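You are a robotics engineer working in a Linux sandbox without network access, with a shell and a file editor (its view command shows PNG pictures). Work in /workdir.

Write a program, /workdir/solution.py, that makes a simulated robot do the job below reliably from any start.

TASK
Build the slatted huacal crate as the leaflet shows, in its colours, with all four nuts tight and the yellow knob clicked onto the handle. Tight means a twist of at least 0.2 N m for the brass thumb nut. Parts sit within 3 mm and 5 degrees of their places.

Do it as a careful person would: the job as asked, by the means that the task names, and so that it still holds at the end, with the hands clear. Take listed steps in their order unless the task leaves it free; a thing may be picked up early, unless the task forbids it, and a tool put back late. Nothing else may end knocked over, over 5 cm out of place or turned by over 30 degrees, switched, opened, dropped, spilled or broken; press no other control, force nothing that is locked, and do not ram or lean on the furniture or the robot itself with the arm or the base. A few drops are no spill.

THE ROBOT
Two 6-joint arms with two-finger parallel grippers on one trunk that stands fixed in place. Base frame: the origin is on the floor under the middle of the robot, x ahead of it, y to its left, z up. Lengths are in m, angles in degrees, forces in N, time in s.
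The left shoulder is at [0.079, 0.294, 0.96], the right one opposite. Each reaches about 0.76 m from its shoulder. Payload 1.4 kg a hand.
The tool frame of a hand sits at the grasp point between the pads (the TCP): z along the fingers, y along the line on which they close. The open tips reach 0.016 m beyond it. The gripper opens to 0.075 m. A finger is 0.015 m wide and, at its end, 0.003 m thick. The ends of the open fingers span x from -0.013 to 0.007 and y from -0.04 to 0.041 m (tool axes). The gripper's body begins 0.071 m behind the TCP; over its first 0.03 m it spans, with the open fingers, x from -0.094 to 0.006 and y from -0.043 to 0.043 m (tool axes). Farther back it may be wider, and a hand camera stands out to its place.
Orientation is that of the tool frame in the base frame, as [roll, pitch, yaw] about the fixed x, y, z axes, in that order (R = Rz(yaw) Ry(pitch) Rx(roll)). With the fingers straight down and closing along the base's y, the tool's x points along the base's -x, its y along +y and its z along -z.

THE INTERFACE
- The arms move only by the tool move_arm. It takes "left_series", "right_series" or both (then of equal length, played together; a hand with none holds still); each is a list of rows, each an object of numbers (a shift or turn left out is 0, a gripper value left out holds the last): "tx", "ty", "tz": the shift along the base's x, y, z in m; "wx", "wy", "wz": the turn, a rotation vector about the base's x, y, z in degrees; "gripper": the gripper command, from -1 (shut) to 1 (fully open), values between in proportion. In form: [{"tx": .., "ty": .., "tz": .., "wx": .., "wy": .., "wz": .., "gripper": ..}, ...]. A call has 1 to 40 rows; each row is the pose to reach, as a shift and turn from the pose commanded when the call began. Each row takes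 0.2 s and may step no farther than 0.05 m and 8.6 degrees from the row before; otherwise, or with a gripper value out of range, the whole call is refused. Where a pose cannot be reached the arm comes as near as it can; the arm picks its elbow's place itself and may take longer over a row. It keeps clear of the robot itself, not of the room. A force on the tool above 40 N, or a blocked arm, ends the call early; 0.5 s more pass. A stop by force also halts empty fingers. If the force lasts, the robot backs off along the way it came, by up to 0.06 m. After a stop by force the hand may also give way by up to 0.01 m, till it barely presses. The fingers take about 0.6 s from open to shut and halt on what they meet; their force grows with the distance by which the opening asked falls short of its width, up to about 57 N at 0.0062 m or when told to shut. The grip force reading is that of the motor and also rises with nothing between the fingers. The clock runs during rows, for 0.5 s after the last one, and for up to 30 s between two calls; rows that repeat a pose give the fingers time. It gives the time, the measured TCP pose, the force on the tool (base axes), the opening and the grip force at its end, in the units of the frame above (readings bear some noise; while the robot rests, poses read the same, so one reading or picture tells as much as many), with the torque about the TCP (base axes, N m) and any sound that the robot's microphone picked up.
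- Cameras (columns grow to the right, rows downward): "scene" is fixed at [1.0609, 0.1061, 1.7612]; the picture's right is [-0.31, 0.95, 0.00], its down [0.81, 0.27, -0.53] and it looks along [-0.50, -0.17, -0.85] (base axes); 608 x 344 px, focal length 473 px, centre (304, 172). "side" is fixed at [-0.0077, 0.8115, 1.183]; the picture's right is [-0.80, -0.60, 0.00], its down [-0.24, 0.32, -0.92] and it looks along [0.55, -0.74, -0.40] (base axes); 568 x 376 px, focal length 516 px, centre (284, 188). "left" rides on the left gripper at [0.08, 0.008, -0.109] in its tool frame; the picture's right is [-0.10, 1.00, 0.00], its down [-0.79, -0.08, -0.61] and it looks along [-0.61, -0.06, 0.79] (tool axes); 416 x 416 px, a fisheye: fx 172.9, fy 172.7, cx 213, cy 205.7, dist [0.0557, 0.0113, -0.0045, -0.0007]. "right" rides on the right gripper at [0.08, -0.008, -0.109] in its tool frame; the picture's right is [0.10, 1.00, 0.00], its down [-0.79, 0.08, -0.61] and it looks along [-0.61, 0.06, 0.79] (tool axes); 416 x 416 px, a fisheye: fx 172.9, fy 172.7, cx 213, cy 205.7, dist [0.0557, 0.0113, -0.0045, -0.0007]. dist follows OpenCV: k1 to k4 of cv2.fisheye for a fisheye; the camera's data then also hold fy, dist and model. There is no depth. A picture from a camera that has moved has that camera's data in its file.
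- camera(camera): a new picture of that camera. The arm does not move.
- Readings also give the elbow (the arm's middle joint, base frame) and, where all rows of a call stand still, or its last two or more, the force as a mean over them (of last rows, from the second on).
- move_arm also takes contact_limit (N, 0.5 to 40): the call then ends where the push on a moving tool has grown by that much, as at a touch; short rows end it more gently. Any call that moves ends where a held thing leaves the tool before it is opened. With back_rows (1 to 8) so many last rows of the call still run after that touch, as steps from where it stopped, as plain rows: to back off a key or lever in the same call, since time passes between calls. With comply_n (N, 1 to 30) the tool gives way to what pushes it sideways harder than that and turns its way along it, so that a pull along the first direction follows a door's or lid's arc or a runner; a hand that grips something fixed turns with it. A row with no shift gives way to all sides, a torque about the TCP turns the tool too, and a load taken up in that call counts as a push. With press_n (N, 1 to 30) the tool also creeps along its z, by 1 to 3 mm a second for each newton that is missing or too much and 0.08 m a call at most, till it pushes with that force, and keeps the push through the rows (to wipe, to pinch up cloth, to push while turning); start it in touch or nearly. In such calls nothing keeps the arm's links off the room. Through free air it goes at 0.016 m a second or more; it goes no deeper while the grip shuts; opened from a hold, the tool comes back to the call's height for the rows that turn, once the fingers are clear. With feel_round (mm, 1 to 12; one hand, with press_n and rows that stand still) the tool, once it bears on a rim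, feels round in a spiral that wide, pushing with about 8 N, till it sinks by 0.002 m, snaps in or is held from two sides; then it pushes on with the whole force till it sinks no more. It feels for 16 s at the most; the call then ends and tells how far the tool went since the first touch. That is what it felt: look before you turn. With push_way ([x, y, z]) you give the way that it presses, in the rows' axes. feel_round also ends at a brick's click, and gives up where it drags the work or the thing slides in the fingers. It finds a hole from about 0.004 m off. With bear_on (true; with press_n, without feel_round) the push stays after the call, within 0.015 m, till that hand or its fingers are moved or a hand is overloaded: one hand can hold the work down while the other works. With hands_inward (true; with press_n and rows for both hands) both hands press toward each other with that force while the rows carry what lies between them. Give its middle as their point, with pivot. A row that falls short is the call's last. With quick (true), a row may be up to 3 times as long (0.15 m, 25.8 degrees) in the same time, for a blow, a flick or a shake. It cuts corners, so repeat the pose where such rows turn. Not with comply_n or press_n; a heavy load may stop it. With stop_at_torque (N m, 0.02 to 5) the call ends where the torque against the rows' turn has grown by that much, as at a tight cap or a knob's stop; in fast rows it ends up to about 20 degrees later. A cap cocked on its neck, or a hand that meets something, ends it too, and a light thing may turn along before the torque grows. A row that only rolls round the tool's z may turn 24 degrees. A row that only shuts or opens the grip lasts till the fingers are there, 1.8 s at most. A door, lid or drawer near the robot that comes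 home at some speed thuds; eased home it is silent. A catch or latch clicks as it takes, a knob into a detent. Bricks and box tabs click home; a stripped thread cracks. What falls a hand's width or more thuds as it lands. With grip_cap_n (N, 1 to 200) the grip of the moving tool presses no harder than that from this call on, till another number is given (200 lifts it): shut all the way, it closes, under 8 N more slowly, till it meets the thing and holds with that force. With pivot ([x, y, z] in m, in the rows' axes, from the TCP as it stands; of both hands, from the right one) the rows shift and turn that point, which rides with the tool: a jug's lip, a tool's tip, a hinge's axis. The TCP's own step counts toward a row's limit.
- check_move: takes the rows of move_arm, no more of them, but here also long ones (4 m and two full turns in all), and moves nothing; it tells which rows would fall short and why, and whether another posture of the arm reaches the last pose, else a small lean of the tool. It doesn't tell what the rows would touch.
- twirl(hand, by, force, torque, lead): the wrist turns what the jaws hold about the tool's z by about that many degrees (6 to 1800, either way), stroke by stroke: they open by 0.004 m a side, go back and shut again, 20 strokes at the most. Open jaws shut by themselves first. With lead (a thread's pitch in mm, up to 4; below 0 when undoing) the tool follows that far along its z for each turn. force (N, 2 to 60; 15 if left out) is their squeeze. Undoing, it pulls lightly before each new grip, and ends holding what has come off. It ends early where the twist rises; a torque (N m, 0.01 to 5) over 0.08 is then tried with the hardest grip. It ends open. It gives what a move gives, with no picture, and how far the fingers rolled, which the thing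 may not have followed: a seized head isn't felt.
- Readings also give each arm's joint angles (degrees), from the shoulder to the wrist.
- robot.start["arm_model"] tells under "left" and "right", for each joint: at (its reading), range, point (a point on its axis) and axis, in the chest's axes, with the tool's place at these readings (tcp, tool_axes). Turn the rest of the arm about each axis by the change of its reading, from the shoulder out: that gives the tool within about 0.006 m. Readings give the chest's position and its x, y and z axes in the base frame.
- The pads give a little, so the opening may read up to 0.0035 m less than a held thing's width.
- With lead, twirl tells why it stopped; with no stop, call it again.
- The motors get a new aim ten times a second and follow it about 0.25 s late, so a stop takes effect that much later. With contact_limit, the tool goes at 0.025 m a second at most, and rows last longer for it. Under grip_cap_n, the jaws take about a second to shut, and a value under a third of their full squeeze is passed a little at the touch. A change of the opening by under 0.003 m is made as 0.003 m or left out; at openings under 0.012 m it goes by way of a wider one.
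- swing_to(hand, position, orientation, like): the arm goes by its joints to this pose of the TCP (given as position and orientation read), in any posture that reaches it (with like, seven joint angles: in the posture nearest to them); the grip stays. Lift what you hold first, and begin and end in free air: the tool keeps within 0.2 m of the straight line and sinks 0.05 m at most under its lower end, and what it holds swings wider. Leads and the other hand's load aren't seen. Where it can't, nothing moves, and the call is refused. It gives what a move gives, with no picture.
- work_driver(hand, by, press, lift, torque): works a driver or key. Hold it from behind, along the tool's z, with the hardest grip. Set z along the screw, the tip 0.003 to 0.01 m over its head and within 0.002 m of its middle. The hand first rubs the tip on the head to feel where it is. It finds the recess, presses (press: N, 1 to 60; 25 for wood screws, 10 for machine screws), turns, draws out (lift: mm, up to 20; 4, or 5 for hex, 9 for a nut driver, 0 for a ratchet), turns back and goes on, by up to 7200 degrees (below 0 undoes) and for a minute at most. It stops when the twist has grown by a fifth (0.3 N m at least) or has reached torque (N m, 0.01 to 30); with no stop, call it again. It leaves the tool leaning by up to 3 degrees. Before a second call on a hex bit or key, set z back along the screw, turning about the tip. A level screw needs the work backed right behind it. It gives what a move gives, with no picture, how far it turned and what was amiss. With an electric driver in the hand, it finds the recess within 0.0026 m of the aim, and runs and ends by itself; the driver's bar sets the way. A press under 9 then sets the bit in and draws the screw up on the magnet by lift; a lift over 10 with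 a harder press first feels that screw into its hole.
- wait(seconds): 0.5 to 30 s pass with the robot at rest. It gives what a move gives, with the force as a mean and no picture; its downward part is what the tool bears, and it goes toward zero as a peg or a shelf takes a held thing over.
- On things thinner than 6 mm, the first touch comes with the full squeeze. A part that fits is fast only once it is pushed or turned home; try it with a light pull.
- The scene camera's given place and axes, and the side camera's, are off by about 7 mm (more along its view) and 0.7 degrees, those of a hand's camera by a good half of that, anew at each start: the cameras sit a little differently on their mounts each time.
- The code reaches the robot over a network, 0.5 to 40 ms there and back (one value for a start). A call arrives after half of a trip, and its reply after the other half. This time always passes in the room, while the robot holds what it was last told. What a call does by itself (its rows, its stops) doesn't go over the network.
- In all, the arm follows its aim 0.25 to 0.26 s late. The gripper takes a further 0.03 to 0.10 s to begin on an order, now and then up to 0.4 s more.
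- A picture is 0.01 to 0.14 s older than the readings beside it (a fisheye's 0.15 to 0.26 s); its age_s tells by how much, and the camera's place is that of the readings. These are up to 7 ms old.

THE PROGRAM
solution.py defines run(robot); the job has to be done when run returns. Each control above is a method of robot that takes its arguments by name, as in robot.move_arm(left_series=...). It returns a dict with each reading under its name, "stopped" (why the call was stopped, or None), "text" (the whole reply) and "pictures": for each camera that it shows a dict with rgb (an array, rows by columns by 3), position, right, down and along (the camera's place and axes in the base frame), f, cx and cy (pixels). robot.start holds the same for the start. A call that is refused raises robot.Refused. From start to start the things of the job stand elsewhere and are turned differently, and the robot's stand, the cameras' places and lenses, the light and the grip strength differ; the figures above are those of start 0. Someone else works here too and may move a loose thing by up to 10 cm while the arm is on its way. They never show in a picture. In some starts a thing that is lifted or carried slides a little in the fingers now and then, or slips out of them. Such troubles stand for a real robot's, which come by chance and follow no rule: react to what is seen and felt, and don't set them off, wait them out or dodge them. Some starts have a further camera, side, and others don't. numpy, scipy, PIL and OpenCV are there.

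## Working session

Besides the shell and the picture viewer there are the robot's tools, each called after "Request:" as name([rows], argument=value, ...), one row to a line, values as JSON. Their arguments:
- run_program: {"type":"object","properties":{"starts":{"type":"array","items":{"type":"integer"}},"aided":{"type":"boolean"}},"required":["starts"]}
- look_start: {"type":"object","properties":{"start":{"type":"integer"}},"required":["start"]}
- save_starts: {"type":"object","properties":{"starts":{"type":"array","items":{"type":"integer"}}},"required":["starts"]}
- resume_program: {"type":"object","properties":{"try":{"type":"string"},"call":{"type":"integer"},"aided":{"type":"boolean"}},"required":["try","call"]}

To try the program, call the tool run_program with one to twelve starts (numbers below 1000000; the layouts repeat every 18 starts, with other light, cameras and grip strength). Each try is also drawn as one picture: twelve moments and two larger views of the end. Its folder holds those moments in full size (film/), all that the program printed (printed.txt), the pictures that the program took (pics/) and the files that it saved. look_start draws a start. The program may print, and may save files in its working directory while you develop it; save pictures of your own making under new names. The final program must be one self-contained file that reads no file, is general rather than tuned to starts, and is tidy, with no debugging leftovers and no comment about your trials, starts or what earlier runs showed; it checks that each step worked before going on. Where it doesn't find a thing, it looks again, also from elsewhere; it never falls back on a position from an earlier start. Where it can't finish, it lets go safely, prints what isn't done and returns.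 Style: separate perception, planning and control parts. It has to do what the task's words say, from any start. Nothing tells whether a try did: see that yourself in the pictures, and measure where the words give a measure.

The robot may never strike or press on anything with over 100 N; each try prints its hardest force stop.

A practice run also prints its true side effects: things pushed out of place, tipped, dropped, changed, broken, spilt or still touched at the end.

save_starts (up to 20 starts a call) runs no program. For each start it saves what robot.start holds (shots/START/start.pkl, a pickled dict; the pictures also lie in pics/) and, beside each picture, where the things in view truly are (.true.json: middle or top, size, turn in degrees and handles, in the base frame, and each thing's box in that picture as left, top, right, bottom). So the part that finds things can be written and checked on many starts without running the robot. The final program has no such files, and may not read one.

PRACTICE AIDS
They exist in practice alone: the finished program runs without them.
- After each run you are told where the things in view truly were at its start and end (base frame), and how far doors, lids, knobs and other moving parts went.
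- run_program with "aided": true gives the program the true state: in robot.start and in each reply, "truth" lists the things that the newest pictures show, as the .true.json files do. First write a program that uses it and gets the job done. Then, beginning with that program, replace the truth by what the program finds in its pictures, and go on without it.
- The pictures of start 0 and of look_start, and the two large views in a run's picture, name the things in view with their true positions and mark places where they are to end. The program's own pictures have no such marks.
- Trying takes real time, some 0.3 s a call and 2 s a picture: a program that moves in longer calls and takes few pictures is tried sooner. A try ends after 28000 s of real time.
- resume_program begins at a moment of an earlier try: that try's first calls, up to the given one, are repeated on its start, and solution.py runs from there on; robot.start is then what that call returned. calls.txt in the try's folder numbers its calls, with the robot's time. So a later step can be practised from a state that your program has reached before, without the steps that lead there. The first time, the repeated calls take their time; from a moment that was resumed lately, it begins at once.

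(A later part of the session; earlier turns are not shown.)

```bash
cd /workdir; cat src/a_geometry.py src/b_kinematics.py src/c_parts.py
```

```text
import contextlib
import functools
import itertools
import math

import cv2
import numpy as np
from numpy.linalg import inv, norm
from scipy.linalg import block_diag
from scipy.optimize import least_squares
from scipy.spatial.transform import Rotation

# --------------------------------------------------------------------------------------
# Geometry
# --------------------------------------------------------------------------------------

UP = np.array([0.0, 0.0, 1.0])


def unit(v):
    v = np.asarray(v, float)
    return v / (norm(v, axis=-1, keepdims=True) + 1e-12)


def rot(vector):
    """Rotation matrix of a rotation vector (radians)."""
    return cv2.Rodrigues(np.asarray(vector, float).reshape(3, 1))[0]


def rotvec(matrix):
    R = matrix[:3, :3]
    axis = np.array([R[2, 1] - R[1, 2], R[0, 2] - R[2, 0], R[1, 0] - R[0, 1]]) / 2
    sine, cosine = math.sqrt(axis @ axis), (R.trace() - 1) / 2
    return axis * math.atan2(sine, cosine) / (sine + 1e-15) if cosine > -0.9 else Rotation.from_matrix(R).as_rotvec()


def rot_x(a):
    return rot([a, 0.0, 0.0])


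def rot_y(a):
    return rot([0.0, a, 0.0])


def rot_z(a):
    return rot([0.0, 0.0, a])


def pose(position=(0.0, 0.0, 0.0), rotation=None):
    T = np.eye(4)
    T[:3, 3] = position
    if rotation is not None:
        T[:3, :3] = rotation
    return T


def apply(T, points):
    return np.asarray(points, float) @ T[:3, :3].T + T[:3, 3]


def shifted(T, shift):
    return pose(T[:3, 3] + shift, T[:3, :3])


def difference(A, B):
    """Shift and rotation vector, in the parent's axes, that take pose A to pose B."""
    return np.r_[B[:3, 3] - A[:3, 3], rotvec(B[:3, :3] @ A[:3, :3].T)]


def displaced(T, step):
    return pose(T[:3, 3] + step[:3], rot(step[3:]) @ T[:3, :3])


def line(A, B, distance, angle):
    """Evenly spaced poses after A up to B, no step longer than the distance or the angle."""
    step = difference(A, B)
    n = max(1, math.ceil(max(norm(step[:3]) / distance, norm(step[3:]) / angle)))
    return np.array([displaced(A, step * k / n) for k in range(1, n + 1)])


def yaw_of(T):
    return math.atan2(T[1, 0], T[0, 0])


def wrap(angle, period=2 * math.pi):
    return (angle + period / 2) % period - period / 2


def placed(states, points):
    """Where points of a thing lie in each of its states (x, y, yaw)."""
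    z = (points[:, 0] + 1j * points[:, 1]) * np.exp(1j * states[..., 2:]) + states[..., :1] + 1j * states[..., 1:2]
    return np.stack([z.real, z.imag], -1)


def hand_rotation(heading, lean=0.0, bank=0.0):
    """Fingers down, camera behind; they lean forward along the heading and bank to its left."""
    return rot_z(heading) @ rot_x(bank) @ rot_y(-lean) @ np.diag([-1.0, 1.0, -1.0])


def hand_pose(position, heading, lean=0.0):
    """The same with a position, and the angles in degrees."""
    return pose(position, hand_rotation(math.radians(heading), math.radians(lean)))

# --------------------------------------------------------------------------------------
# Kinematics
# --------------------------------------------------------------------------------------

class Chain:
    """Closed-form kinematics of one arm. Angles: swing, shoulder, elbow, wrist, side, roll."""

    OFFSET, UPPER, FORE_X, FORE_Z, WRIST, TOOL_X, TOOL_Z = 0.02, 0.264, 0.245, 0.06, 0.074, 0.044, 0.1663

    def __init__(self, sign):
        """Swung far inward, the arm would meet the trunk."""
        self.base = np.array([0.06, 0.3 * sign, 0.96])
        self.low = np.radians([-108 + 32 * sign, -35, 28, -88, -88, -118])
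        self.high = np.radians([108 + 32 * sign, 118, 175, 88, 88, 118])

    def frames(self, q):
        """Points on the six axes, the axes, and the tool's pose."""
        R = rot_z(q[0])
        points, axes = [self.base], [UP]
        p = self.base + R[:, 0] * self.OFFSET
        for angle, link in ((q[1], (0, 0, self.UPPER)), (q[2] - math.pi / 2, (self.FORE_X, 0, self.FORE_Z)),
                            (q[3] - math.pi / 2, (0, 0, -self.WRIST))):
            points.append(p)
            axes.append(R[:, 1])
            R = R @ rot_y(angle)
            p = p + R @ link
        points += [p, p]
        axes.append(-R[:, 0])
        R = R @ rot_x(-q[4])
        axes.append(-R[:, 2])
        R = R @ rot_z(-q[5]) @ np.diag([-1.0, 1.0, -1.0])
        return np.array(points), np.array(axes), pose(p + R @ (self.TOOL_X, 0, self.TOOL_Z), R)

    def forward(self, q):
        return self.frames(q)[2]

    def inverse(self, T, or_stretched=False):
        """Joint angles for poses (..., 4, 4), elbow up. Where the arm is too short: NaN, or those of the stretched arm."""
        x, z = T[..., :3, 0], T[..., :3, 2]
        w = T[..., :3, 3] - self.TOOL_X * x - self.TOOL_Z * z - self.base
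        swing = np.arctan2(w[..., 1], w[..., 0])
        c, s = np.cos(swing), np.sin(swing)
        z_out, z_side, z_up = z[..., 0] * c + z[..., 1] * s, z[..., 1] * c - z[..., 0] * s, z[..., 2]
        pitch = np.arctan2(-z_out, -z_up)
        side = -np.arcsin(np.clip(z_side, -1, 1))
        hinge = np.stack([np.cos(pitch) * c, np.cos(pitch) * s, -np.sin(pitch)], -1)
        roll = np.arctan2((hinge * T[..., :3, 1]).sum(-1), -(hinge * x).sum(-1))
        out = np.hypot(w[..., 0], w[..., 1]) - self.OFFSET + self.WRIST * np.sin(pitch)
        up = w[..., 2] + self.WRIST * np.cos(pitch)
        fore = math.hypot(self.FORE_X, self.FORE_Z)
        straightness = (out ** 2 + up ** 2 - self.UPPER ** 2 - fore ** 2) / (2 * self.UPPER * fore)
        with np.errstate(invalid='ignore'):
            bend = np.arccos(np.minimum(straightness, 0.9999) if or_stretched else straightness)
        shoulder = np.arctan2(out, up) - np.arctan2(fore * np.sin(bend), self.UPPER + fore * np.cos(bend))
        elbow = bend + math.atan2(self.FORE_Z, self.FORE_X)
        return np.stack([swing, shoulder, elbow, wrap(pitch + math.pi - shoulder - elbow), side, roll], -1)

    def margin(self, q):
        """Least distance (radians) of a joint from its end; negative where out of reach."""
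        return np.nan_to_num(np.minimum(q - self.low, self.high - q).min(-1), nan=-1.0)


class ArmModel:
    """Where the tool truly is for given joint readings: the chain and its calibration."""

    def __init__(self, side):
        self.sign = 1 if side == 'left' else -1
        self.chain, self.troubles = Chain(self.sign), []
        self.set_errors(np.zeros(12))

    def set_errors(self, errors):
        """A shift and a turn of the arm's base, then the joints' offsets."""
        self.errors = errors
        self.base = displaced(pose(self.chain.base), errors[:6]) @ pose(-self.chain.base)
        self.drift = np.eye(4)

    def tool(self, q):
        return self.drift @ self.base @ self.chain.forward(q + self.errors[6:])

    def joints(self, T):
        return self.chain.inverse(inv(self.drift @ self.base) @ T) - self.errors[6:]

    def margin(self, T):
        return self.chain.margin(self.joints(T))

    def swing(self, A, B, pace):
        """Poses after A up to B with all joints turning evenly."""
        a, b = self.joints(A), self.joints(B)
        step = difference(A, B)
        n = max(1, math.ceil(max(norm(step[:3]), 0.27 * norm(step[3:]), 0.2 * np.abs(b - a).max()) / pace))
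        return np.array([self.tool(a + (b - a) * k / n) for k in range(1, n + 1)])

    def bearing(self, point):
        return math.atan2(point[1] - self.chain.base[1], point[0] - self.chain.base[0])

    def distance(self, point):
        return math.hypot(point[1] - self.chain.base[1], point[0] - self.chain.base[0])

# --------------------------------------------------------------------------------------
# The parts of the kit
# --------------------------------------------------------------------------------------

COLOUR = {'table': (105, 138, 130), 'wood': (213, 188, 129), 'red': (198, 73, 71), 'white': (246, 254, 242),
          'green': (88, 170, 92), 'blue': (55, 92, 154), 'steel': (120, 125, 115), 'thread': (190, 195, 195),
          'brass': (140, 118, 38), 'yellow': (210, 190, 45), 'rod': (144, 103, 69)}

TABLE_Z = 0.74
SLAT_W, SLAT_H = 0.022, 0.014
POST_X, POST_Y, POST_R, POST_TOP, THREAD = 0.095, 0.062, 0.004, 0.127, 0.013
HOLE_R, SLAT_END = 0.0047, 0.013
DECK_TOP, DECK_H, DECK_RIM, PLANK_GAP = 0.016, 0.008, 0.011, 0.002
LUG_W, LUG_T, LUG_TOP, EYE_Z, EYE_R = 0.034, 0.014, 0.066, 0.05, 0.0068
NUT_R, NUT_H, NUT_HEAD, NUT_COLLAR_R, NUT_BORE = 0.013, 0.013, 0.008, 0.007, 0.004
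PITCH, NUT_TRAVEL = 0.00125, 0.007
KNOB_R, KNOB_H, KNOB_CAP_R, KNOB_CAP_H = 0.0118, 0.0145, 0.009, 0.003
ROD_R, ROD_L, HEAD_R, HEAD_L, ROD_Z = 0.006, 0.232, 0.012, 0.016, 0.0173
ROD_TIP, ROD_END = np.array([(ROD_L / 2, 0, ROD_Z), (-ROD_L / 2, 0, ROD_Z)])
REST_L, REST_W, REST_H, REST_BLOCK, REST_TOP = 0.156, 0.04, 0.004, 0.016, 0.018

KIT = {'floor': 1, 'short': 6, 'red': 2, 'white': 2, 'green': 2, 'blue': 2, 'nut': 4, 'rod': 1, 'knob': 1, 'rest': 1}
LAYERS = ('short', 'red', 'short', 'white', 'short', 'green', 'blue')
ROUND = ('nut', 'knob')
EYE_HEIGHT, LUG_FACE = DECK_TOP + (len(LAYERS) - 1) * SLAT_H + EYE_Z, POST_X + LUG_T / 2
EDGE, HOLE, GROOVE = 0, 1, 2


class Shape:
    """Solids that hide things, and the points on their edges that a camera can follow."""

    def __init__(self):
        self.boxes, self.cylinders, self.holes, self._edges = [], [], [], []

    def line(self, a, b, faces, kind=EDGE, spacing=0.005):
        a, b = np.asarray(a, float), np.asarray(b, float)
        n = max(1, round(float(norm(b - a)) / spacing))
        for t in (np.arange(n) + 0.5) / n:
            self._edges.append([*(a + t * (b - a)), *unit(b - a), *faces[0], *faces[1], kind])

    def circle(self, centre, axis, radius, kind, count):
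        axis = np.asarray(axis, float)
        u = np.roll(np.abs(axis), 1)
        v = np.cross(axis, u)
        for a in (np.arange(count) + 0.5) * 2 * math.pi / count:
            out = u * math.cos(a) + v * math.sin(a)
            self._edges.append([*(centre + radius * out), *np.cross(out, axis), *axis,
                                *(axis if kind == HOLE else out), kind])

    def box(self, centre, size, colour, edges=True):
        centre, half, e = np.asarray(centre, float), np.asarray(size) / 2, np.eye(3)
        self.boxes.append((centre, half, COLOUR[colour]))
        for i, j, k in ((0, 1, 2), (1, 2, 0), (2, 0, 1)) if edges else ():
            for sj, sk in ((1, 1), (1, -1), (-1, 1), (-1, -1)):
                middle = centre + sj * half[j] * e[j] + sk * half[k] * e[k]
                self.line(middle - half[i] * e[i], middle + half[i] * e[i], (sj * e[j], sk * e[k]))

    def cylinder(self, centre, axis, radius, length, colour, rims=(1, -1), spacing=0.005):
        centre, axis = np.asarray(centre, float), np.asarray(axis, float)
        self.cylinders.append((centre, axis, radius, length / 2, COLOUR[colour], max(2, round(length / spacing))))
        for end in rims:
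            self.circle(centre + end * axis * length / 2, end * axis, radius, EDGE, 12 if radius < 0.007 else 24)

    def hole(self, centre, axis, radius):
        self.holes.append((np.asarray(centre, float), np.asarray(axis, float), radius))
        self.circle(np.asarray(centre, float), axis, radius, HOLE, 16)

    def done(self):
        self.edges = np.array(self._edges)
        self.radius = norm(self.edges[:, :3], axis=1).max()
        return self

    def joined(self, other, T):
        """This shape and another one that is set square to it."""
        s, R = Shape(), np.rint(T[:3, :3])
        s.boxes = self.boxes + [(apply(T, c), np.abs(R) @ half, paint) for c, half, paint in other.boxes]
        s.cylinders = self.cylinders + [(apply(T, c), R @ axis, *more) for c, axis, *more in other.cylinders]
        s.holes = self.holes + [(apply(T, c), R @ axis, radius) for c, axis, radius in other.holes]
        s._edges = self._edges + [[*apply(T, e[:3]), *(e[3:12].reshape(3, 3) @ R.T).ravel(), e[12]] for e in other.edges]
        return s.done()


def slat_shape(half_span, colour, lug=False):
    s = Shape()
    s.box((0, 0, SLAT_H / 2), (2 * (half_span + SLAT_END), SLAT_W, SLAT_H), colour)
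    for end in (1, -1):
        s.hole((end * half_span, 0, SLAT_H), UP, HOLE_R)
    if lug:
        s.box((0, 0, (SLAT_H + LUG_TOP) / 2), (LUG_W, LUG_T, LUG_TOP - SLAT_H), colour)
        for face in (1, -1):
            s.hole((0, face * LUG_T / 2, EYE_Z), (0, face, 0), EYE_R)
    return s.done()


def floor_shape():
    s = Shape()
    length, width = 2 * (POST_X + DECK_RIM), 2 * (POST_Y + DECK_RIM)
    s.box((0, 0, DECK_TOP - DECK_H / 2), (length, width, DECK_H), 'wood')
    for k in (-1.5, -0.5, 0.5, 1.5):
        y = k * (width + PLANK_GAP) / 5
        s.line((-length / 2, y, DECK_TOP), (length / 2, y, DECK_TOP), (UP, UP), GROOVE, 0.008)
    shaft = POST_TOP - THREAD - DECK_TOP
    for x in (POST_X, -POST_X):
        for y in (POST_Y, -POST_Y):
            s.cylinder((x, y, DECK_TOP + shaft / 2), UP, POST_R, shaft, 'steel', ())
            s.cylinder((x, y, POST_TOP - THREAD / 2), UP, POST_R, THREAD, 'thread', (), 0.003)
    return s.done()


def nut_shape():
    s = Shape()
    s.cylinder((0, 0, NUT_H - NUT_HEAD / 2), UP, NUT_R, NUT_HEAD, 'brass')
    s.cylinder((0, 0, (NUT_H - NUT_HEAD) / 2), UP, NUT_COLLAR_R, NUT_H - NUT_HEAD, 'brass', ())
    s.hole((0, 0, NUT_H), UP, NUT_BORE)
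    return s.done()


def knob_shape():
    s = Shape()
    s.cylinder((0, 0, KNOB_H / 2), UP, KNOB_R, KNOB_H, 'yellow')
    s.cylinder((0, 0, KNOB_H + KNOB_CAP_H / 2), UP, KNOB_CAP_R, KNOB_CAP_H, 'yellow', ())
    return s.done()


def rod_shape():
    """Along x, the tip ahead."""
    s = Shape()
    s.cylinder((HEAD_L / 2, 0, ROD_Z), (1, 0, 0), ROD_R, ROD_L - HEAD_L, 'rod', (1,))
    s.cylinder(((HEAD_L - ROD_L) / 2, 0, ROD_Z), (1, 0, 0), HEAD_R, HEAD_L, 'rod', spacing=0.003)
    return s.done()


def rest_shape():
    s = Shape()
    s.box((0, 0, REST_H / 2), (REST_L, REST_W, REST_H), 'wood')
    cheek = REST_W / 2 - ROD_R - 0.001
    for x in (1, -1):
        for y in (1, -1):
            s.box((x * (REST_L - REST_BLOCK) / 2, y * (REST_W - cheek) / 2, (REST_H + REST_TOP) / 2),
                  (REST_BLOCK, cheek, REST_TOP - REST_H), 'wood')
    return s.done()


def kit_shapes():
    shapes = {colour: slat_shape(POST_X, colour) for colour in ('red', 'white', 'green')}
    shapes.update(short=slat_shape(POST_Y, 'wood'), blue=slat_shape(POST_Y, 'blue', True), floor=floor_shape(),
                  nut=nut_shape(), knob=knob_shape(), rod=rod_shape(), rest=rest_shape())
    return shapes


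SHAPES = kit_shapes()


def tipped_over(shape, angle):
    """The pose of a shape that is turned about its x axis and just touches the ground."""
    R = rot_x(angle)
    lows = [c @ R[2] - half @ np.abs(R[2]) for c, half, _ in shape.boxes]
    lows += [c @ R[2] - half * abs(axis @ R[2]) - r * norm(np.cross(axis, R[2])) for c, axis, r, half, *_ in shape.cylinders]
    return pose((0, -R[1, 2] * SLAT_H / 2, -min(lows)), R)


def fallen_shape(kind, quarters):
    """A part on its side or upside down; a round one then shows its underside."""
    s = Shape().joined(SHAPES[kind], np.eye(4))
    if kind in ROUND:
        s.hole((0, 0, 0), -UP, NUT_BORE if kind == 'nut' else ROD_R)
    if kind == 'nut':
        s.circle(np.zeros(3), -UP, NUT_COLLAR_R, EDGE, 16)
    return Shape().joined(s.done(), tipped_over(s, quarters * math.pi / 2))


FALLEN = {(kind, quarters): fallen_shape(kind, quarters) for kind in LAYERS + ROUND for quarters in range(1, 2 + (kind in ROUND))}


def leads(kind):
    """The points of a part that go ahead when it is fitted, and axes whose z points back along its way."""
    if kind == 'rod':
        return ROD_TIP[None], rot_y(-math.pi / 2)
    return np.array([centre * (1, 1, 0) for centre, axis, _ in SHAPES[kind].holes if axis[2]] or [np.zeros(3)]), np.eye(3)


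def swung(shift):
    """The change of the rod's pose that shifts its tip so, while its head only follows lengthwise."""
    return pose(ROD_END + shift * (1, 0, 0), rot(np.cross((1, 0, 0), shift) / ROD_L)) @ pose(-ROD_END)


def lead_offsets(body, goal):
    """How far a part's leading points are from where they'd be at a pose: two ways across its way, and back along it."""
    points, axes = leads(body.kind)
    return (apply(inv(goal) @ body.pose, points) - points) @ axes
```

```bash
cd /workdir; cat src/j_job.py; cat src/h_control.py
```

```text
# --------------------------------------------------------------------------------------
# The job
# --------------------------------------------------------------------------------------

MOST_STEPS, MOST_SETBACKS = 150, 9


def take_shots(hands, poses):
    shots = []
    for hand in hands:
        for spec in poses:
            T = mirrored(hand, *spec)
            hand.follow([*hand.model.swing(hand.tool, T, 0.04), T], opening=0)
            shots.append(Shot(hand))
    return shots


def map_shots(hands, shots):
    """Calibrate both arms by the survey shots; returns the parts that they show."""
    rough = [(shot, slats) for shot in shots for slats in [rough_slats(shot.view)] if slats]
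    Calibration(hands, [shot for shot, _ in rough]).by_edges([slats for _, slats in rough], (7, 6, 4, 3, 2, 1.5))
    calibration = Calibration(hands, shots)
    for shot, T in zip(shots, calibration.cameras(calibration.errors)):
        shot.view.pose = T
        shot.found = find(shot.view, KIT)
    for gate in (0, 0.02, 0.01):
        calibration.by_pairs(gate)
    bodies = [body.may_slide(0.01, 0.05) for body in merge_findings(shots)]
    calibration.by_edges([[b for b in bodies if norm(b.position - shot.view.pose[:3, 3]) < 0.5] for shot in shots], (6, 4, 3, 2, 1.5))
    return bodies


def survey(hands):
    """Look over the table from above, and from more places if the floor doesn't show."""
    shots = []
    for poses in (SURVEY, SECOND_SURVEY + (PARK,)):
        shots += take_shots(hands, poses)
        bodies = map_shots(hands, shots)
        if any(body.kind == 'floor' for body in bodies):
            return Scene(bodies, *table_maps([shot.view for shot in shots], bodies))
    return None


def area_of(states, outline, margin):
    area = np.zeros(MAP_SIZE, np.uint8)
    for points in placed(np.asarray(states), outline):
        cv2.fillConvexPoly(area, cv2.convexHull(np.column_stack(cells(points)[::-1]).astype(np.int32)), 1)
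    return cv2.dilate(area, disc(margin)) > 0


class Job:
    """Decides on the next step from what is known to be done."""

    def __init__(self, hands, scene):
        self.hands, self.scene, self.worker = hands, scene, Worker(hands, scene)
        near_edge = MAP_CORNER[0] + MAP_CELL * scene.table[:, cells((0, 0))[1]].argmax()
        self.station = np.array([max(0.37, near_edge + 0.08), 0.035, math.pi / 2])
        self.tight, self.rest_home, self.setbacks = set(), None, 0

    def usual_takers(self, body):
        grasps = GRASPS[body.kind]
        if body.kind == 'rod':
            return [(hand, grasps.poses[g], grasps.widths[g]) for _, hand, g, _ in self.rod_options(pose_of(self.station))]
        return [(hand, grasps.poses[g], grasps.widths[g]) for hand in self.hands for g in np.argsort(grasps.costs)[:4]]

    def shift(self, body, wanted, reserved, later=None):
        """Move a part to a better spot, the rod together with its rest, or set a fallen one up; False if there is no way to."""
        if body.unsure:
            self.worker.inspect(body)
            return True
        if body.tipped:
            if self.set_up(body, reserved):
                return True
            wanted = righting_takers(self.hands, body)
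        for rest in [rest for rest in self.scene.of_kind('rest') if lies_on(body, rest)]:
            body, wanted = rest, [(hand, inv(rest.pose) @ body.pose @ T, width) for hand, T, width in wanted]
        if body.kind == 'rest' and self.rest_home is None:
            self.rest_home = body.pose.copy()
        relay = plan_relay(self.scene, self.hands, body, wanted, reserved, later)
        if relay:
            hand, grasp, spot = relay
            self.worker.pick(hand, body, grasp)
            self.worker.put(hand, pose(spot[:3, 3], (spot @ grasps_of(body).poses[grasp] @ hand.hold)[:3, :3]))
            return True
        drag = plan_finger_drag(self.scene, self.hands, body) if body.kind in LAYERS and not body.tipped else None
        if drag:
            self.worker.drag(drag[0], body, *drag[1:])
        return bool(drag)

    def set_up(self, body, reserved):
        """Turn a fallen part by a quarter toward upright; False if no hand can do that where it lies."""
        righting = plan_righting(self.scene, self.hands, body, reserved)
        if righting:
            hand, body.pose, grasp, goal = righting
            self.worker.pick(hand, body, grasp)
            self.worker.put(hand, goal)
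        return bool(righting)

    def put_down(self, hand):
        """Put what a hand holds on the nearest free spot."""
        load = [body for body, _ in hand.load]
        reserved = area_of([state_of(self.scene.crate.pose), self.station], DECK_OUTLINE, 0.02)
        spots = free_spots(self.scene, load[0], load, reserved)
        spots[:, 2, 3] += max(0.0, 0.002 - apply(inv(hand.hold), TIP_CORNERS)[:, 2].min())
        poses = spots @ inv(hand.hold)
        costs = reach_costs(hand.model, poses) + 5 * norm(poses[:, :3, 3] - hand.tool[:3, 3], axis=1)
        best = np.argsort(costs)[:300]
        costs = costs[best] + grasp_costs(hand.model, Room(self.scene, load), poses[best], np.full(len(best), hand.opening + 0.002))
        if not np.isfinite(costs).any():
            raise Setback('there is no room to put a part down')
        self.worker.put(hand, spots[best[costs.argmin()]])

    def bring_floor(self):
        """Clear one part out of the floor's way, or pull the floor nearer to its station. False once it is there."""
        scene, state = self.scene, state_of(self.scene.crate.pose)
        pull, passed = None, [state]
        if station_miss(state, self.station) > 1:
            for strokes in plan_floor_strokes(scene, self.hands, self.station)[:40]:
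                pull = plan_post_pull(scene, self.hands, *strokes[0])
                if pull:
                    passed = np.vstack([states for _, _, states in strokes])
                    break
            else:
                raise Setback('the floor is out of reach')
        around = area_of([self.station], DECK_OUTLINE, 0.02)
        in_the_way = around | area_of(passed, DECK_OUTLINE, 0.003)
        reserved = area_of(np.vstack([passed, np.linspace(state, self.station, 8)]), DECK_OUTLINE, 0.045)
        later = later_room(scene, pose_of(self.station))
        blockers = [b for b in scene.loose if in_the_way[cells(apply(b.pose, b.shape.edges[:, :3]))].any()
                    or not pull and b.kind != 'rest' and norm(b.position[:2] - self.station[:2]) < 0.22 and boxed_in(self.hands, later, b)]
        blockers = [next((rod for rod in scene.of_kind('rod') if lies_on(rod, b)), b) for b in blockers]
        for body in sorted(dict.fromkeys(blockers), key=lambda b: (b.kind != 'rod', b.position[0])):
            if self.shift(body, self.usual_takers(body), reserved, later):
                return True
            log('  cannot shift', body.kind)  # dev
        if pull:
            self.worker.pull_floor(*pull, np.r_[strokes[0][1], 0], strokes[0][2][-1])
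        return bool(pull)

    def fetch(self, kind, options):
        """Pick up a part for the cheapest of the options (cost, hand, grasp, place) and return hand and place.

        Where none can be had so, bring one nearer and return None."""
        scene, grasps = self.scene, GRASPS[kind]
        for hand in [hand for hand in self.hands if hand.load]:
            fitting = [o for o in options if hand.load[0][0].kind == kind and o[1] is hand and o[2] == hand.grasp]
            if fitting and (self.setbacks % 3 or kind == 'rod'):
                return hand, min(fitting, key=lambda o: o[0])[3]
            return self.put_down(hand)
        if not scene.of_kind(kind):
            self.worker.look_round(kind)
        bodies = scene.of_kind(kind)
        if not bodies or not options:
            raise Setback(f'there is no {kind} part to be had')
        upright = [body for body in bodies if not (body.tipped or body.unsure)]
        costs = {(hand, body): pick_costs(hand, scene, body) for hand in self.hands for body in upright}
        picks = [(cost + costs[hand, body][g], hand, body, g, place) for cost, hand, g, place in options for body in upright]
        cost, *pick = min(picks, key=lambda p: p[0], default=[np.inf])
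        if np.isfinite(cost):
            self.worker.pick(*pick[:3])
            return pick[0], pick[3]
        best = sorted(options, key=lambda o: o[0] + grasps.costs[o[2]])
        wanted = [(h, grasps.poses[g], grasps.widths[g]) for hand in self.hands for _, h, g, _ in [o for o in best if o[1] is hand][:6]]
        reserved = area_of([state_of(scene.crate.pose)], DECK_OUTLINE, 0.02)
        for body in sorted(bodies, key=lambda b: min(hand.model.distance(b.position) for hand in self.hands)):
            if self.shift(body, wanted, reserved):
                return None
        raise Setback(f'no {kind} part is within reach')

    def add_slat(self, kind, places):
        crate, grasps, room = self.scene.crate, GRASPS[kind], Room(self.scene)
        options = [(lowest_release(hand.model, room, crate.pose @ place, grasps.poses[g], grasps.widths[g])[1], hand, g, place)
                   for hand in self.hands for place in places for g in np.flatnonzero(grasps.costs < 0.8)]
        taken = self.fetch(kind, [option for option in options if np.isfinite(option[0])])
        if taken:
            self.worker.thread(*taken)

    def add_nut(self, seats):
        crate, grasps, options = self.scene.crate, GRASPS['nut'], []
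        for hand, seat, (first, lean) in itertools.product(self.hands, seats, enumerate(LEANS)):
            stroke = len(plan_stroke(hand.model, crate, seat, grasps.poses[first])) if 18 <= lean <= 39 else 0
            if stroke >= 22:
                options += [(20 / stroke, hand, g, seat) for g in range(first, len(grasps.costs), len(LEANS))]
        taken = self.fetch('nut', options)
        if taken:
            self.worker.start_nut(*taken)

    def turner(self, seat):
        """The hand that best turns the nut at this seat."""
        crate = self.scene.crate
        return max(self.hands, key=lambda hand: len(plan_stroke(hand.model, crate, seat, NUT_GRIP))
                   - 100 * hand.model.distance(apply(crate.pose, seat[:3, 3])))

    def tighten_nuts(self, numbers):
        hand = self.turner(NUT_SEATS[numbers[0]])
        helper = self.worker.other(hand)
        self.worker.hold_crate(helper)
        for number in [n for n in numbers if self.turner(NUT_SEATS[n]) is hand]:
            if self.worker.tighten(hand, NUT_SEATS[number], helper):
                self.tight.add(number)
            else:
                self.scene.crate.take_off(NUT_SEATS[number], 0.01)
                self.scene.crate.add('nut', STARTED_NUTS[number])
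        self.worker.release_crate(helper)

    def rod_options(self, crate_pose):
        """The hand leans so far that its camera sees the rod's tip between the fingers."""
        grasps = GRASPS['rod']
        options = [(sliding_cost(hand.model, crate_pose @ seat, 'rod', inv(T), ROD_L + 0.01), hand, g, seat)
                   for hand in self.hands for seat in ROD_SEATS for g, T in enumerate(grasps.poses)
                   if LEANS[g] > 30 and (crate_pose @ seat)[1, 0] * hand.model.sign < 0]
        return [option for option in options if np.isfinite(option[0])]

    def add_rod(self):
        taken = self.fetch('rod', self.rod_options(self.scene.crate.pose))
        if taken:
            self.worker.insert_rod(*taken)

    def add_knob(self, rod_seat):
        crate, grasps = self.scene.crate, GRASPS['knob']
        hand = next(hand for hand in self.hands if (crate.pose @ rod_seat)[1, 0] * hand.model.sign > 0)
        options = [(sliding_cost(hand.model, crate.pose @ rod_seat @ KNOB_SEAT, 'knob', round_hold(T), SPIGOT + 0.03), hand, g, rod_seat)
                   for g, T in enumerate(grasps.poses) if round_hold(T)[2, 0] < -0.3]
        taken = self.fetch('knob', [option for option in options if np.isfinite(option[0])])
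        if taken:
            self.worker.click_on(*taken)

    def rest_is_home(self):
        return self.rest_home is None or any(norm(difference(rest.pose, self.rest_home) * np.repeat([1, 0.1], 3)) < 0.025
                                             for rest in self.scene.of_kind('rest'))

    def return_rest(self):
        """The rod's rest goes back to where it stood; the crate makes room for it first."""
        scene, grasps, home = self.scene, GRASPS['rest'], self.rest_home
        place, outline = [state_of(home)], rim(REST_L / 2, REST_W / 2)
        if area_of(place, outline, 0.035)[cells(apply(scene.crate.pose, DECK_OUTLINE))].any():
            return self.worker.move_crate(*plan_crate_move(scene, self.hands, area_of(place, outline, 0.055)))
        room = Room(scene, scene.of_kind('rest'))
        options = [(cost, hand, g, home) for hand in self.hands
                   for g, cost in enumerate(grasp_costs(hand.model, room, home @ grasps.poses, grasps.widths)) if np.isfinite(cost)]
        taken = self.fetch('rest', options)
        if taken:
            self.worker.put(*taken)

    def tasks(self):
        """What is left to do, in the leaflet's order: a name and an action that brings it a step further."""
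        crate = self.scene.crate
        for layer, kind in enumerate(LAYERS):
            places = crate.free(slat_places(layer))
            if places:
                yield f'layer {layer + 1} of the slats', functools.partial(self.add_slat, kind, places + [T @ HALF_TURN for T in places])
        for seat, started in zip(NUT_SEATS, STARTED_NUTS):
            if not crate.free([started]):
                yield 'running a nut down', functools.partial(self.worker.run_down, self.turner(seat), seat)
        if crate.free(NUT_SEATS):
            yield 'setting the nuts on', functools.partial(self.add_nut, crate.free(NUT_SEATS))
        if len(self.tight) < len(POSTS):
            yield 'tightening the nuts', functools.partial(self.tighten_nuts, sorted(set(range(len(POSTS))) - self.tight))
        if not crate.place_of('rod'):
            yield 'the handle rod', self.add_rod
        if not crate.place_of('knob'):
            yield 'the knob', lambda: self.add_knob(crate.place_of('rod')[0])
        if not self.rest_is_home():
            yield "putting the rod's rest back", self.return_rest

    def step(self):
        """Do the next thing that the job needs. False when nothing is left."""
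        if not (self.scene.crate.parts or any(hand.load for hand in self.hands)) and self.bring_floor():
            return True
        for _, action in self.tasks():
            action()
            return True
        return False

    def work(self, refusal):
        """Go on step by step till all is done, or till setbacks leave no hope of getting further."""
        for _ in range(MOST_STEPS):
            before = len(self.scene.crate.parts), len(self.tight)
            try:
                if not self.step():
                    return
            except (Setback, refusal) as setback:
                print(f'Setback: {setback}')
                log('SETBACK', self.hands[0].robot.n, setback)  # dev
                self.setbacks += 1
                for hand in self.worker.away if self.setbacks > 1 else []:
                    hand.model.troubles.append(hand.errand)
                for hand in sorted(self.hands, key=lambda hand: not hand.load):
                    with contextlib.suppress(Setback, refusal):
                        self.worker.back_off(hand)
            if (len(self.scene.crate.parts), len(self.tight)) > before:
                self.setbacks = 0
                for hand in self.hands:
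                    hand.model.troubles.clear()
            if self.setbacks >= MOST_SETBACKS:
                return

    def finish(self, refusal):
        """Put down what is still held, and take the hands clear."""
        for hand in sorted(self.hands, key=lambda hand: not hand.load):
            with contextlib.suppress(Setback, refusal):
                if hand.load:
                    self.put_down(hand)
            with contextlib.suppress(Setback, refusal):
                if hand.load:
                    self.worker.let_go(hand)
                    self.worker.withdraw(hand)
                self.worker.park(hand)


def run(robot):
    hands = [Hand(robot, side) for side in ('left', 'right')]
    scene = survey(hands)
    if scene is None:
        print("Nothing is done: the crate's floor was not found.")
        return
    job = Job(hands, scene)
    try:
        job.work(robot.Refused)
    finally:
        job.finish(robot.Refused)
    left = list(dict.fromkeys(name for name, _ in job.tasks()))
    print(f"Not done: {', '.join(left)}." if left else 'The crate is built.')


# --------------------------------------------------------------------------------------
# Control: one arm
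# --------------------------------------------------------------------------------------

FULL_OPENING = 0.075


def ran_through(reading):
    return not reading['stopped'] and 'as far as the arm can' not in reading['text']


def heard(reading, sound):
    return sound in str(reading.get('heard', ''))


def move_together(hands, aims):
    """Take both hands' commands evenly to new poses in the same time."""
    steps = [difference(hand.aim, aim) for hand, aim in zip(hands, aims)]
    count = min(30, max(len(line(hand.aim, aim, 0.008, 0.03)) for hand, aim in zip(hands, aims)))
    series = {}
    for hand, step in zip(hands, steps):
        series.update(hand.rows([displaced(hand.aim, step * min(1, k / count)) for k in range(1, count + 3)]))
    reading = hands[0].robot.move_arm(**series)
    for hand, aim in zip(hands, aims):
        hand.take_reading(reading, aim if ran_through(reading) else None)
    return reading


class Hand:
    """Moves the true tool along poses, making up for the soft joints, and keeps track of what it holds."""

    def __init__(self, robot, side):
        self.robot, self.side, self.model = robot, side, ArmModel(side)
        self.reading = robot.start
        self.aim = self._read_pose()
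        self.lag = np.zeros(6)
        self.mount = camera_mount(View(robot.start['pictures'][side]), self.aim, self.opening)
        self.load, self.grasp, self.shut, self.errand = [], None, False, self.aim

    def _read_pose(self):
        turn = Rotation.from_euler('xyz', self.reading[self.side + '_orientation'], degrees=True)
        return pose(self.reading[self.side + '_position'], turn.as_matrix())

    @property
    def joints(self):
        return self.model.chain.inverse(self._read_pose(), or_stretched=True)

    @property
    def tool(self):
        return self.model.tool(self.joints)

    @property
    def opening(self):
        return self.reading[self.side + '_grip_width']

    @property
    def force(self):
        return np.array(self.reading[self.side + '_force'])

    @property
    def torque(self):
        return np.array(self.reading[self.side + '_torque'])

    def view(self):
        view = View(self.robot.camera(camera=self.side)['pictures'][self.side])
        view.pose = self.tool @ self.mount
        hide_gripper(view, self.tool, self.opening)
        return view

    def take_reading(self, reading, aim=None):
        """Without an aim, the call has ended somewhere on its way and the arm rests there."""
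        self.reading = reading
        self.aim = displaced(self._read_pose(), self.lag) if aim is None else aim
        self.carry(self.load)

    def carry(self, load):
        """The bodies that go with the tool, each with its pose in the tool's frame; the gripped one first."""
        self.load = load
        for body, hold in load:
            body.pose = self.tool @ hold

    @property
    def hold(self):
        return self.load[0][1]

    def correct(self, change=None):
        """Add what a picture says about the tool's pose here, or forget all that on leaving for elsewhere."""
        self.model.drift = np.eye(4) if change is None else change @ self.model.drift
        self.carry(self.load)

    def forget_tilt(self):
        """A picture tells the tool's place far better than its tilt, so only the place is handed on to the next one."""
        place = self.tool[:3, 3]
        self.correct()
        self.correct(pose(place - self.tool[:3, 3]))

    def rows(self, aims, opening=None):
        rows = []
        for aim in aims:
            step = difference(self.aim, aim)
            rows.append(dict(zip(('tx', 'ty', 'tz', 'wx', 'wy', 'wz'), np.r_[step[:3], np.degrees(step[3:])].tolist())))
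            if opening is not None:
                rows[-1]['gripper'] = float(np.clip(2 * opening / FULL_OPENING - 1, -1, 1))
        return {self.side + '_series': rows}

    def _send(self, aims, opening=None, **options):
        reading = self.robot.move_arm(**self.rows(aims, opening), **options)
        self.take_reading(reading, aims[-1] if ran_through(reading) else None)
        return not reading['stopped'] and norm(difference(self.aim, aims[-1]) * np.repeat([1, 0.1], 3)) < 0.01

    def _nominal(self, T):
        q = self.model.joints(T)
        if np.isnan(q).any():
            raise Setback('a pose is out of reach')
        return self.model.chain.forward(q)

    def follow(self, poses, touching=False, **options):
        """One row for each pose. What a free move ends short by is added to the next ones."""
        aims = [self.aim]
        for T in poses:
            aims += list(line(aims[-1], displaced(self._nominal(T), self.lag), 0.048, math.radians(25 if 'quick' in options else 8.4)))
        for first in range(1, len(aims), 20):
            if not self._send(aims[first:first + 20], **options):
                return False
        if not touching:
            self.lag += 0.7 * difference(self._read_pose(), self._nominal(poses[-1]))
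        return True

    def must_follow(self, poses, **options):
        if not self.follow(poses, **options):
            raise Setback(f'the {self.side} arm was stopped: {self.reading["stopped"] or "out of reach"}')

    def move(self, T, pace=0.02, **options):
        self.must_follow([*line(self.tool, T, pace, 5 * pace), T], **options)

    def settle(self, T, tolerance=0.001, tries=4):
        for _ in range(tries):
            error = difference(self.tool, T)
            if norm(error[:3]) < tolerance and norm(error[3:]) < 8 * tolerance:
                return
            self.must_follow([T, T])

    def approach(self, T, tolerance=0.0007):
        """Bring the load to a pose always from the same side: the first joint has play that its reading doesn't show."""
        aside = 0.005 * self.model.sign * rot_z(self.model.bearing(T[:3, 3]))[:, 1]
        for _ in range(2):
            self.must_follow([shifted(T, k * aside) for k in (1, 1, 0.5, 0.2, 0, 0)])
            if norm(lead_offsets(self.load[0][0], T @ self.hold)[:, :2], axis=1).max() < tolerance:
                return

    def grip(self, opening, force=200):
        self.shut = opening == 0
        self._send([self.aim], opening, grip_cap_n=force)
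        if self.shut:
            self._send([self.aim] * 2)
```

```bash
cd /workdir; cat exp/e16.py exp/e13.py exp/base.py exp/run2.py; cat mk.sh
```

```text
MOST_SETBACKS=4; MAXCALLS=100000; RESUME=None
def _drop(job, body, rng, reserved):
    sc, W = job.scene, job.worker
    costs = {h: pick_costs(h, sc, body) for h in job.hands}
    hand = min(costs, key=lambda h: costs[h].min())
    if not np.isfinite(costs[hand].min()): return None
    W.pick(hand, body, int(costs[hand].argmin()))
    taken = (height_map([b for b in sc.bodies if b is not body]) > 0) | sc.clutter | ~sc.table | reserved
    far = cv2.distanceTransform((~taken).astype(np.uint8), cv2.DIST_L2, 3) * MAP_CELL
    x, y = np.mgrid[0.3:0.56:0.01, -0.6:0.6:0.01].reshape(2, -1); P = np.column_stack([x, y, x * 0 + TABLE_Z])
    d = np.array([hand.model.distance(p) for p in P])
    p = P[np.argmax(np.minimum(far[cells(P)], 0.12) - 1.0 * np.maximum(0, np.abs(d - 0.36) - 0.1))]
    lean0 = math.degrees(math.acos(-hand.tool[2, 2]))
    tilt = rng.choice([35, 45]) * (1 if lean0 < 25 else -1)
    T = hand_pose((0, 0, 0), math.degrees(hand.model.bearing(p)), lean0 + (tilt if body.kind in ROUND + ('blue',) else 0))
    if body.kind not in ROUND: T = pose(rotation=rot(rot_z(hand.model.bearing(p))[:, 0] * math.radians(rng.choice([45, 50])))) @ T
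    T = shifted(T, p + UP * (rng.uniform(0.07, 0.12) if body.kind in ROUND else 0.035) - (T @ hand.hold)[:3, 3])
    W.travel(hand, T)
    hand.carry([]); sc.lose(body); hand.grip(0.05); W.withdraw(hand); hand.grip(0.04); sc.look(hand)
    log('dropped', body.kind, p, tilt)
    return hand, p
def work(job, refusal):
    sc, W = job.scene, job.worker; robot = job.hands[0].robot; Job.last = job
    rng = np.random.default_rng(int(abs(robot.start['left_position'][0]) * 1e5)); out = []
    reserved = np.zeros(MAP_SIZE, bool)
    todo = sc.of_kind('nut')[:1] + sc.of_kind('blue')[:1] + sc.of_kind('knob') + sorted(sc.of_kind('short') + sc.of_kind('red'), key=lambda b: b.position[0])[:1] + sc.of_kind('nut')[1:2]
    for body in todo:
        if body not in sc.loose or body.kind in sc.missing(): continue
        known = list(sc.bodies); story = []
        for k in range(9):
            try:
                if k == 0:
                    if _drop(job, body, rng, reserved) is None: break
                    continue
                for hand in job.hands:
                    if hand.load: job.put_down(hand)
                if body.kind in sc.missing(): story.append('round'); W.look_round(body.kind)
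                new = [b for b in sc.of_kind(body.kind) if b not in known]
                if not new: story.append('MISSING'); break
                b = new[0]; story.append('?' * int(b.unsure) + str(b.tipped))
                if not (b.unsure or b.tipped):
                    W.inspect(b); b = [b for b in sc.of_kind(body.kind) if b not in known][0]; story.append('check%d' % b.tipped)
                    out.append((body.kind, robot.n, b.position.copy(), W.away[0].tool @ W.away[0].mount)); pickle.dump(out, open('ends.pkl', 'wb'))
                    if not b.tipped: break
                elif not job.shift(b, None, area_of([state_of(sc.crate.pose)], DECK_OUTLINE, 0.02)): story.append('NOWAY'); break
            except (Setback, refusal) as s:
                log('SETBACK', robot.n, s); story.append('S:' + str(s)[:30])
                for hand in job.hands:
                    with contextlib.suppress(Setback, refusal): W.back_off(hand)
        log('STORY', body.kind, story); print(body.kind, *story)
Job.work = work
MOST_SETBACKS=4; MAXCALLS=2300; RESUME=None

import pickle, time, os
np.set_printoptions(precision=4, suppress=True, linewidth=170)
class Rec:
    """development recorder"""
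    def __init__(self, robot):
        self._r=robot; self.start=robot.start; self.Refused=robot.Refused; self.n=0
        self.f=open('log.pkl','wb'); self._put('start',{},robot.start)
    def _put(self,name,kw,r):
        r=dict(r); r['pictures']={c:dict({k:v for k,v in p.items() if k!='rgb'},png=cv2.imencode('.png',p['rgb'])[1]) for c,p in r.get('pictures',{}).items()}
        pickle.dump((self.n,name,kw,r),self.f); self.f.flush()
    def __getattr__(self,name):
        fn=getattr(self._r,name)
        def call(**kw):
            r=fn(**kw); self.n+=1; self._put(name,kw,r); return r
        return call

_logf=open('dev.txt','w')
def log(*a): print(*a,file=_logf); _logf.flush()

import traceback, glob
exec_src=None
def dump_state(job, robot):
    sc = job.scene; B = sc.bodies
    d = dict(hands=[dict(errors=h.model.errors, drift=h.model.drift, lag=h.lag, mount=h.mount, aim=h.aim, reading={k: v for k, v in h.reading.items() if k != 'pictures'},
                         grasp=h.grasp, shut=h.shut, load=[(B.index(b), T) for b, T in h.load]) for h in job.hands],
             bodies=[(b.kind, b.pose) for b in B], parts=sc.crate.parts, table=np.packbits(sc.table), clutter=np.packbits(sc.clutter),
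             away=[h.side for h in job.worker.away],
             extra={k: v for k, v in vars(job).items() if k not in ('hands', 'scene', 'worker')})
    pickle.dump(d, open('state_%d.pkl' % robot.n, 'wb'))
def load_state(robot, path):
    d = pickle.load(open(path, 'rb')); hands = []
    un = lambda a: np.unpackbits(a).reshape(MAP_SIZE) > 0
    sc = Scene([Body(k, T) for k, T in d['bodies']], un(d['table']), un(d['clutter']))
    for k, T in d['parts']: sc.crate.add(k, T)
    for side, s in zip(('left', 'right'), d['hands']):
        h = Hand.__new__(Hand); h.robot, h.side, h.model = robot, side, ArmModel(side)
        h.model.set_errors(s['errors']); h.model.drift = s['drift']; h.lag, h.mount, h.aim, h.reading = s['lag'], s['mount'], s['aim'], s['reading']
        h.load = [(sc.bodies[i], T) for i, T in s['load']]; h.grasp = s.get('grasp'); h.shut = s.get('shut', bool(h.load)); hands.append(h)
    job = Job(hands, sc); job.worker.away = [h for h in hands if h.side in d['away']]
    vars(job).update(d['extra'])
    return job
_run, _step = run, Job.step
def step(job):
    robot = job.hands[0].robot
    dump_state(job, robot); log('== step call', robot.n, 'cpu', round(time.process_time()), 't', max(h.reading['time_s'] for h in job.hands))
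    Job.last = job
    if robot.n > MAXCALLS: return False
    return _step(job)
Job.step = step
def run(robot):
    robot = Rec(robot)
    try:
        if robot.start['time_s'] > 1:
            robot.n = RESUME[1]; job = load_state(robot, '/workdir/runs/%s/state_%d.pkl' % RESUME)
            job.work(robot.Refused); job.finish(robot.Refused); print('left:', [name for name, _ in job.tasks()][:1])
        else:
            _run(robot)
    except Exception:
        log(traceback.format_exc()); print(traceback.format_exc()[-400:])
    job = Job.last; dump_state(job, robot); log('== end call', robot.n); print('calls', robot.n)
    robot.camera(camera='scene')
#!/bin/bash
# usage: mk.sh files... -> solution.py
cd /workdir; cat "$@" > solution.py; python3 -m py_compile solution.py
```

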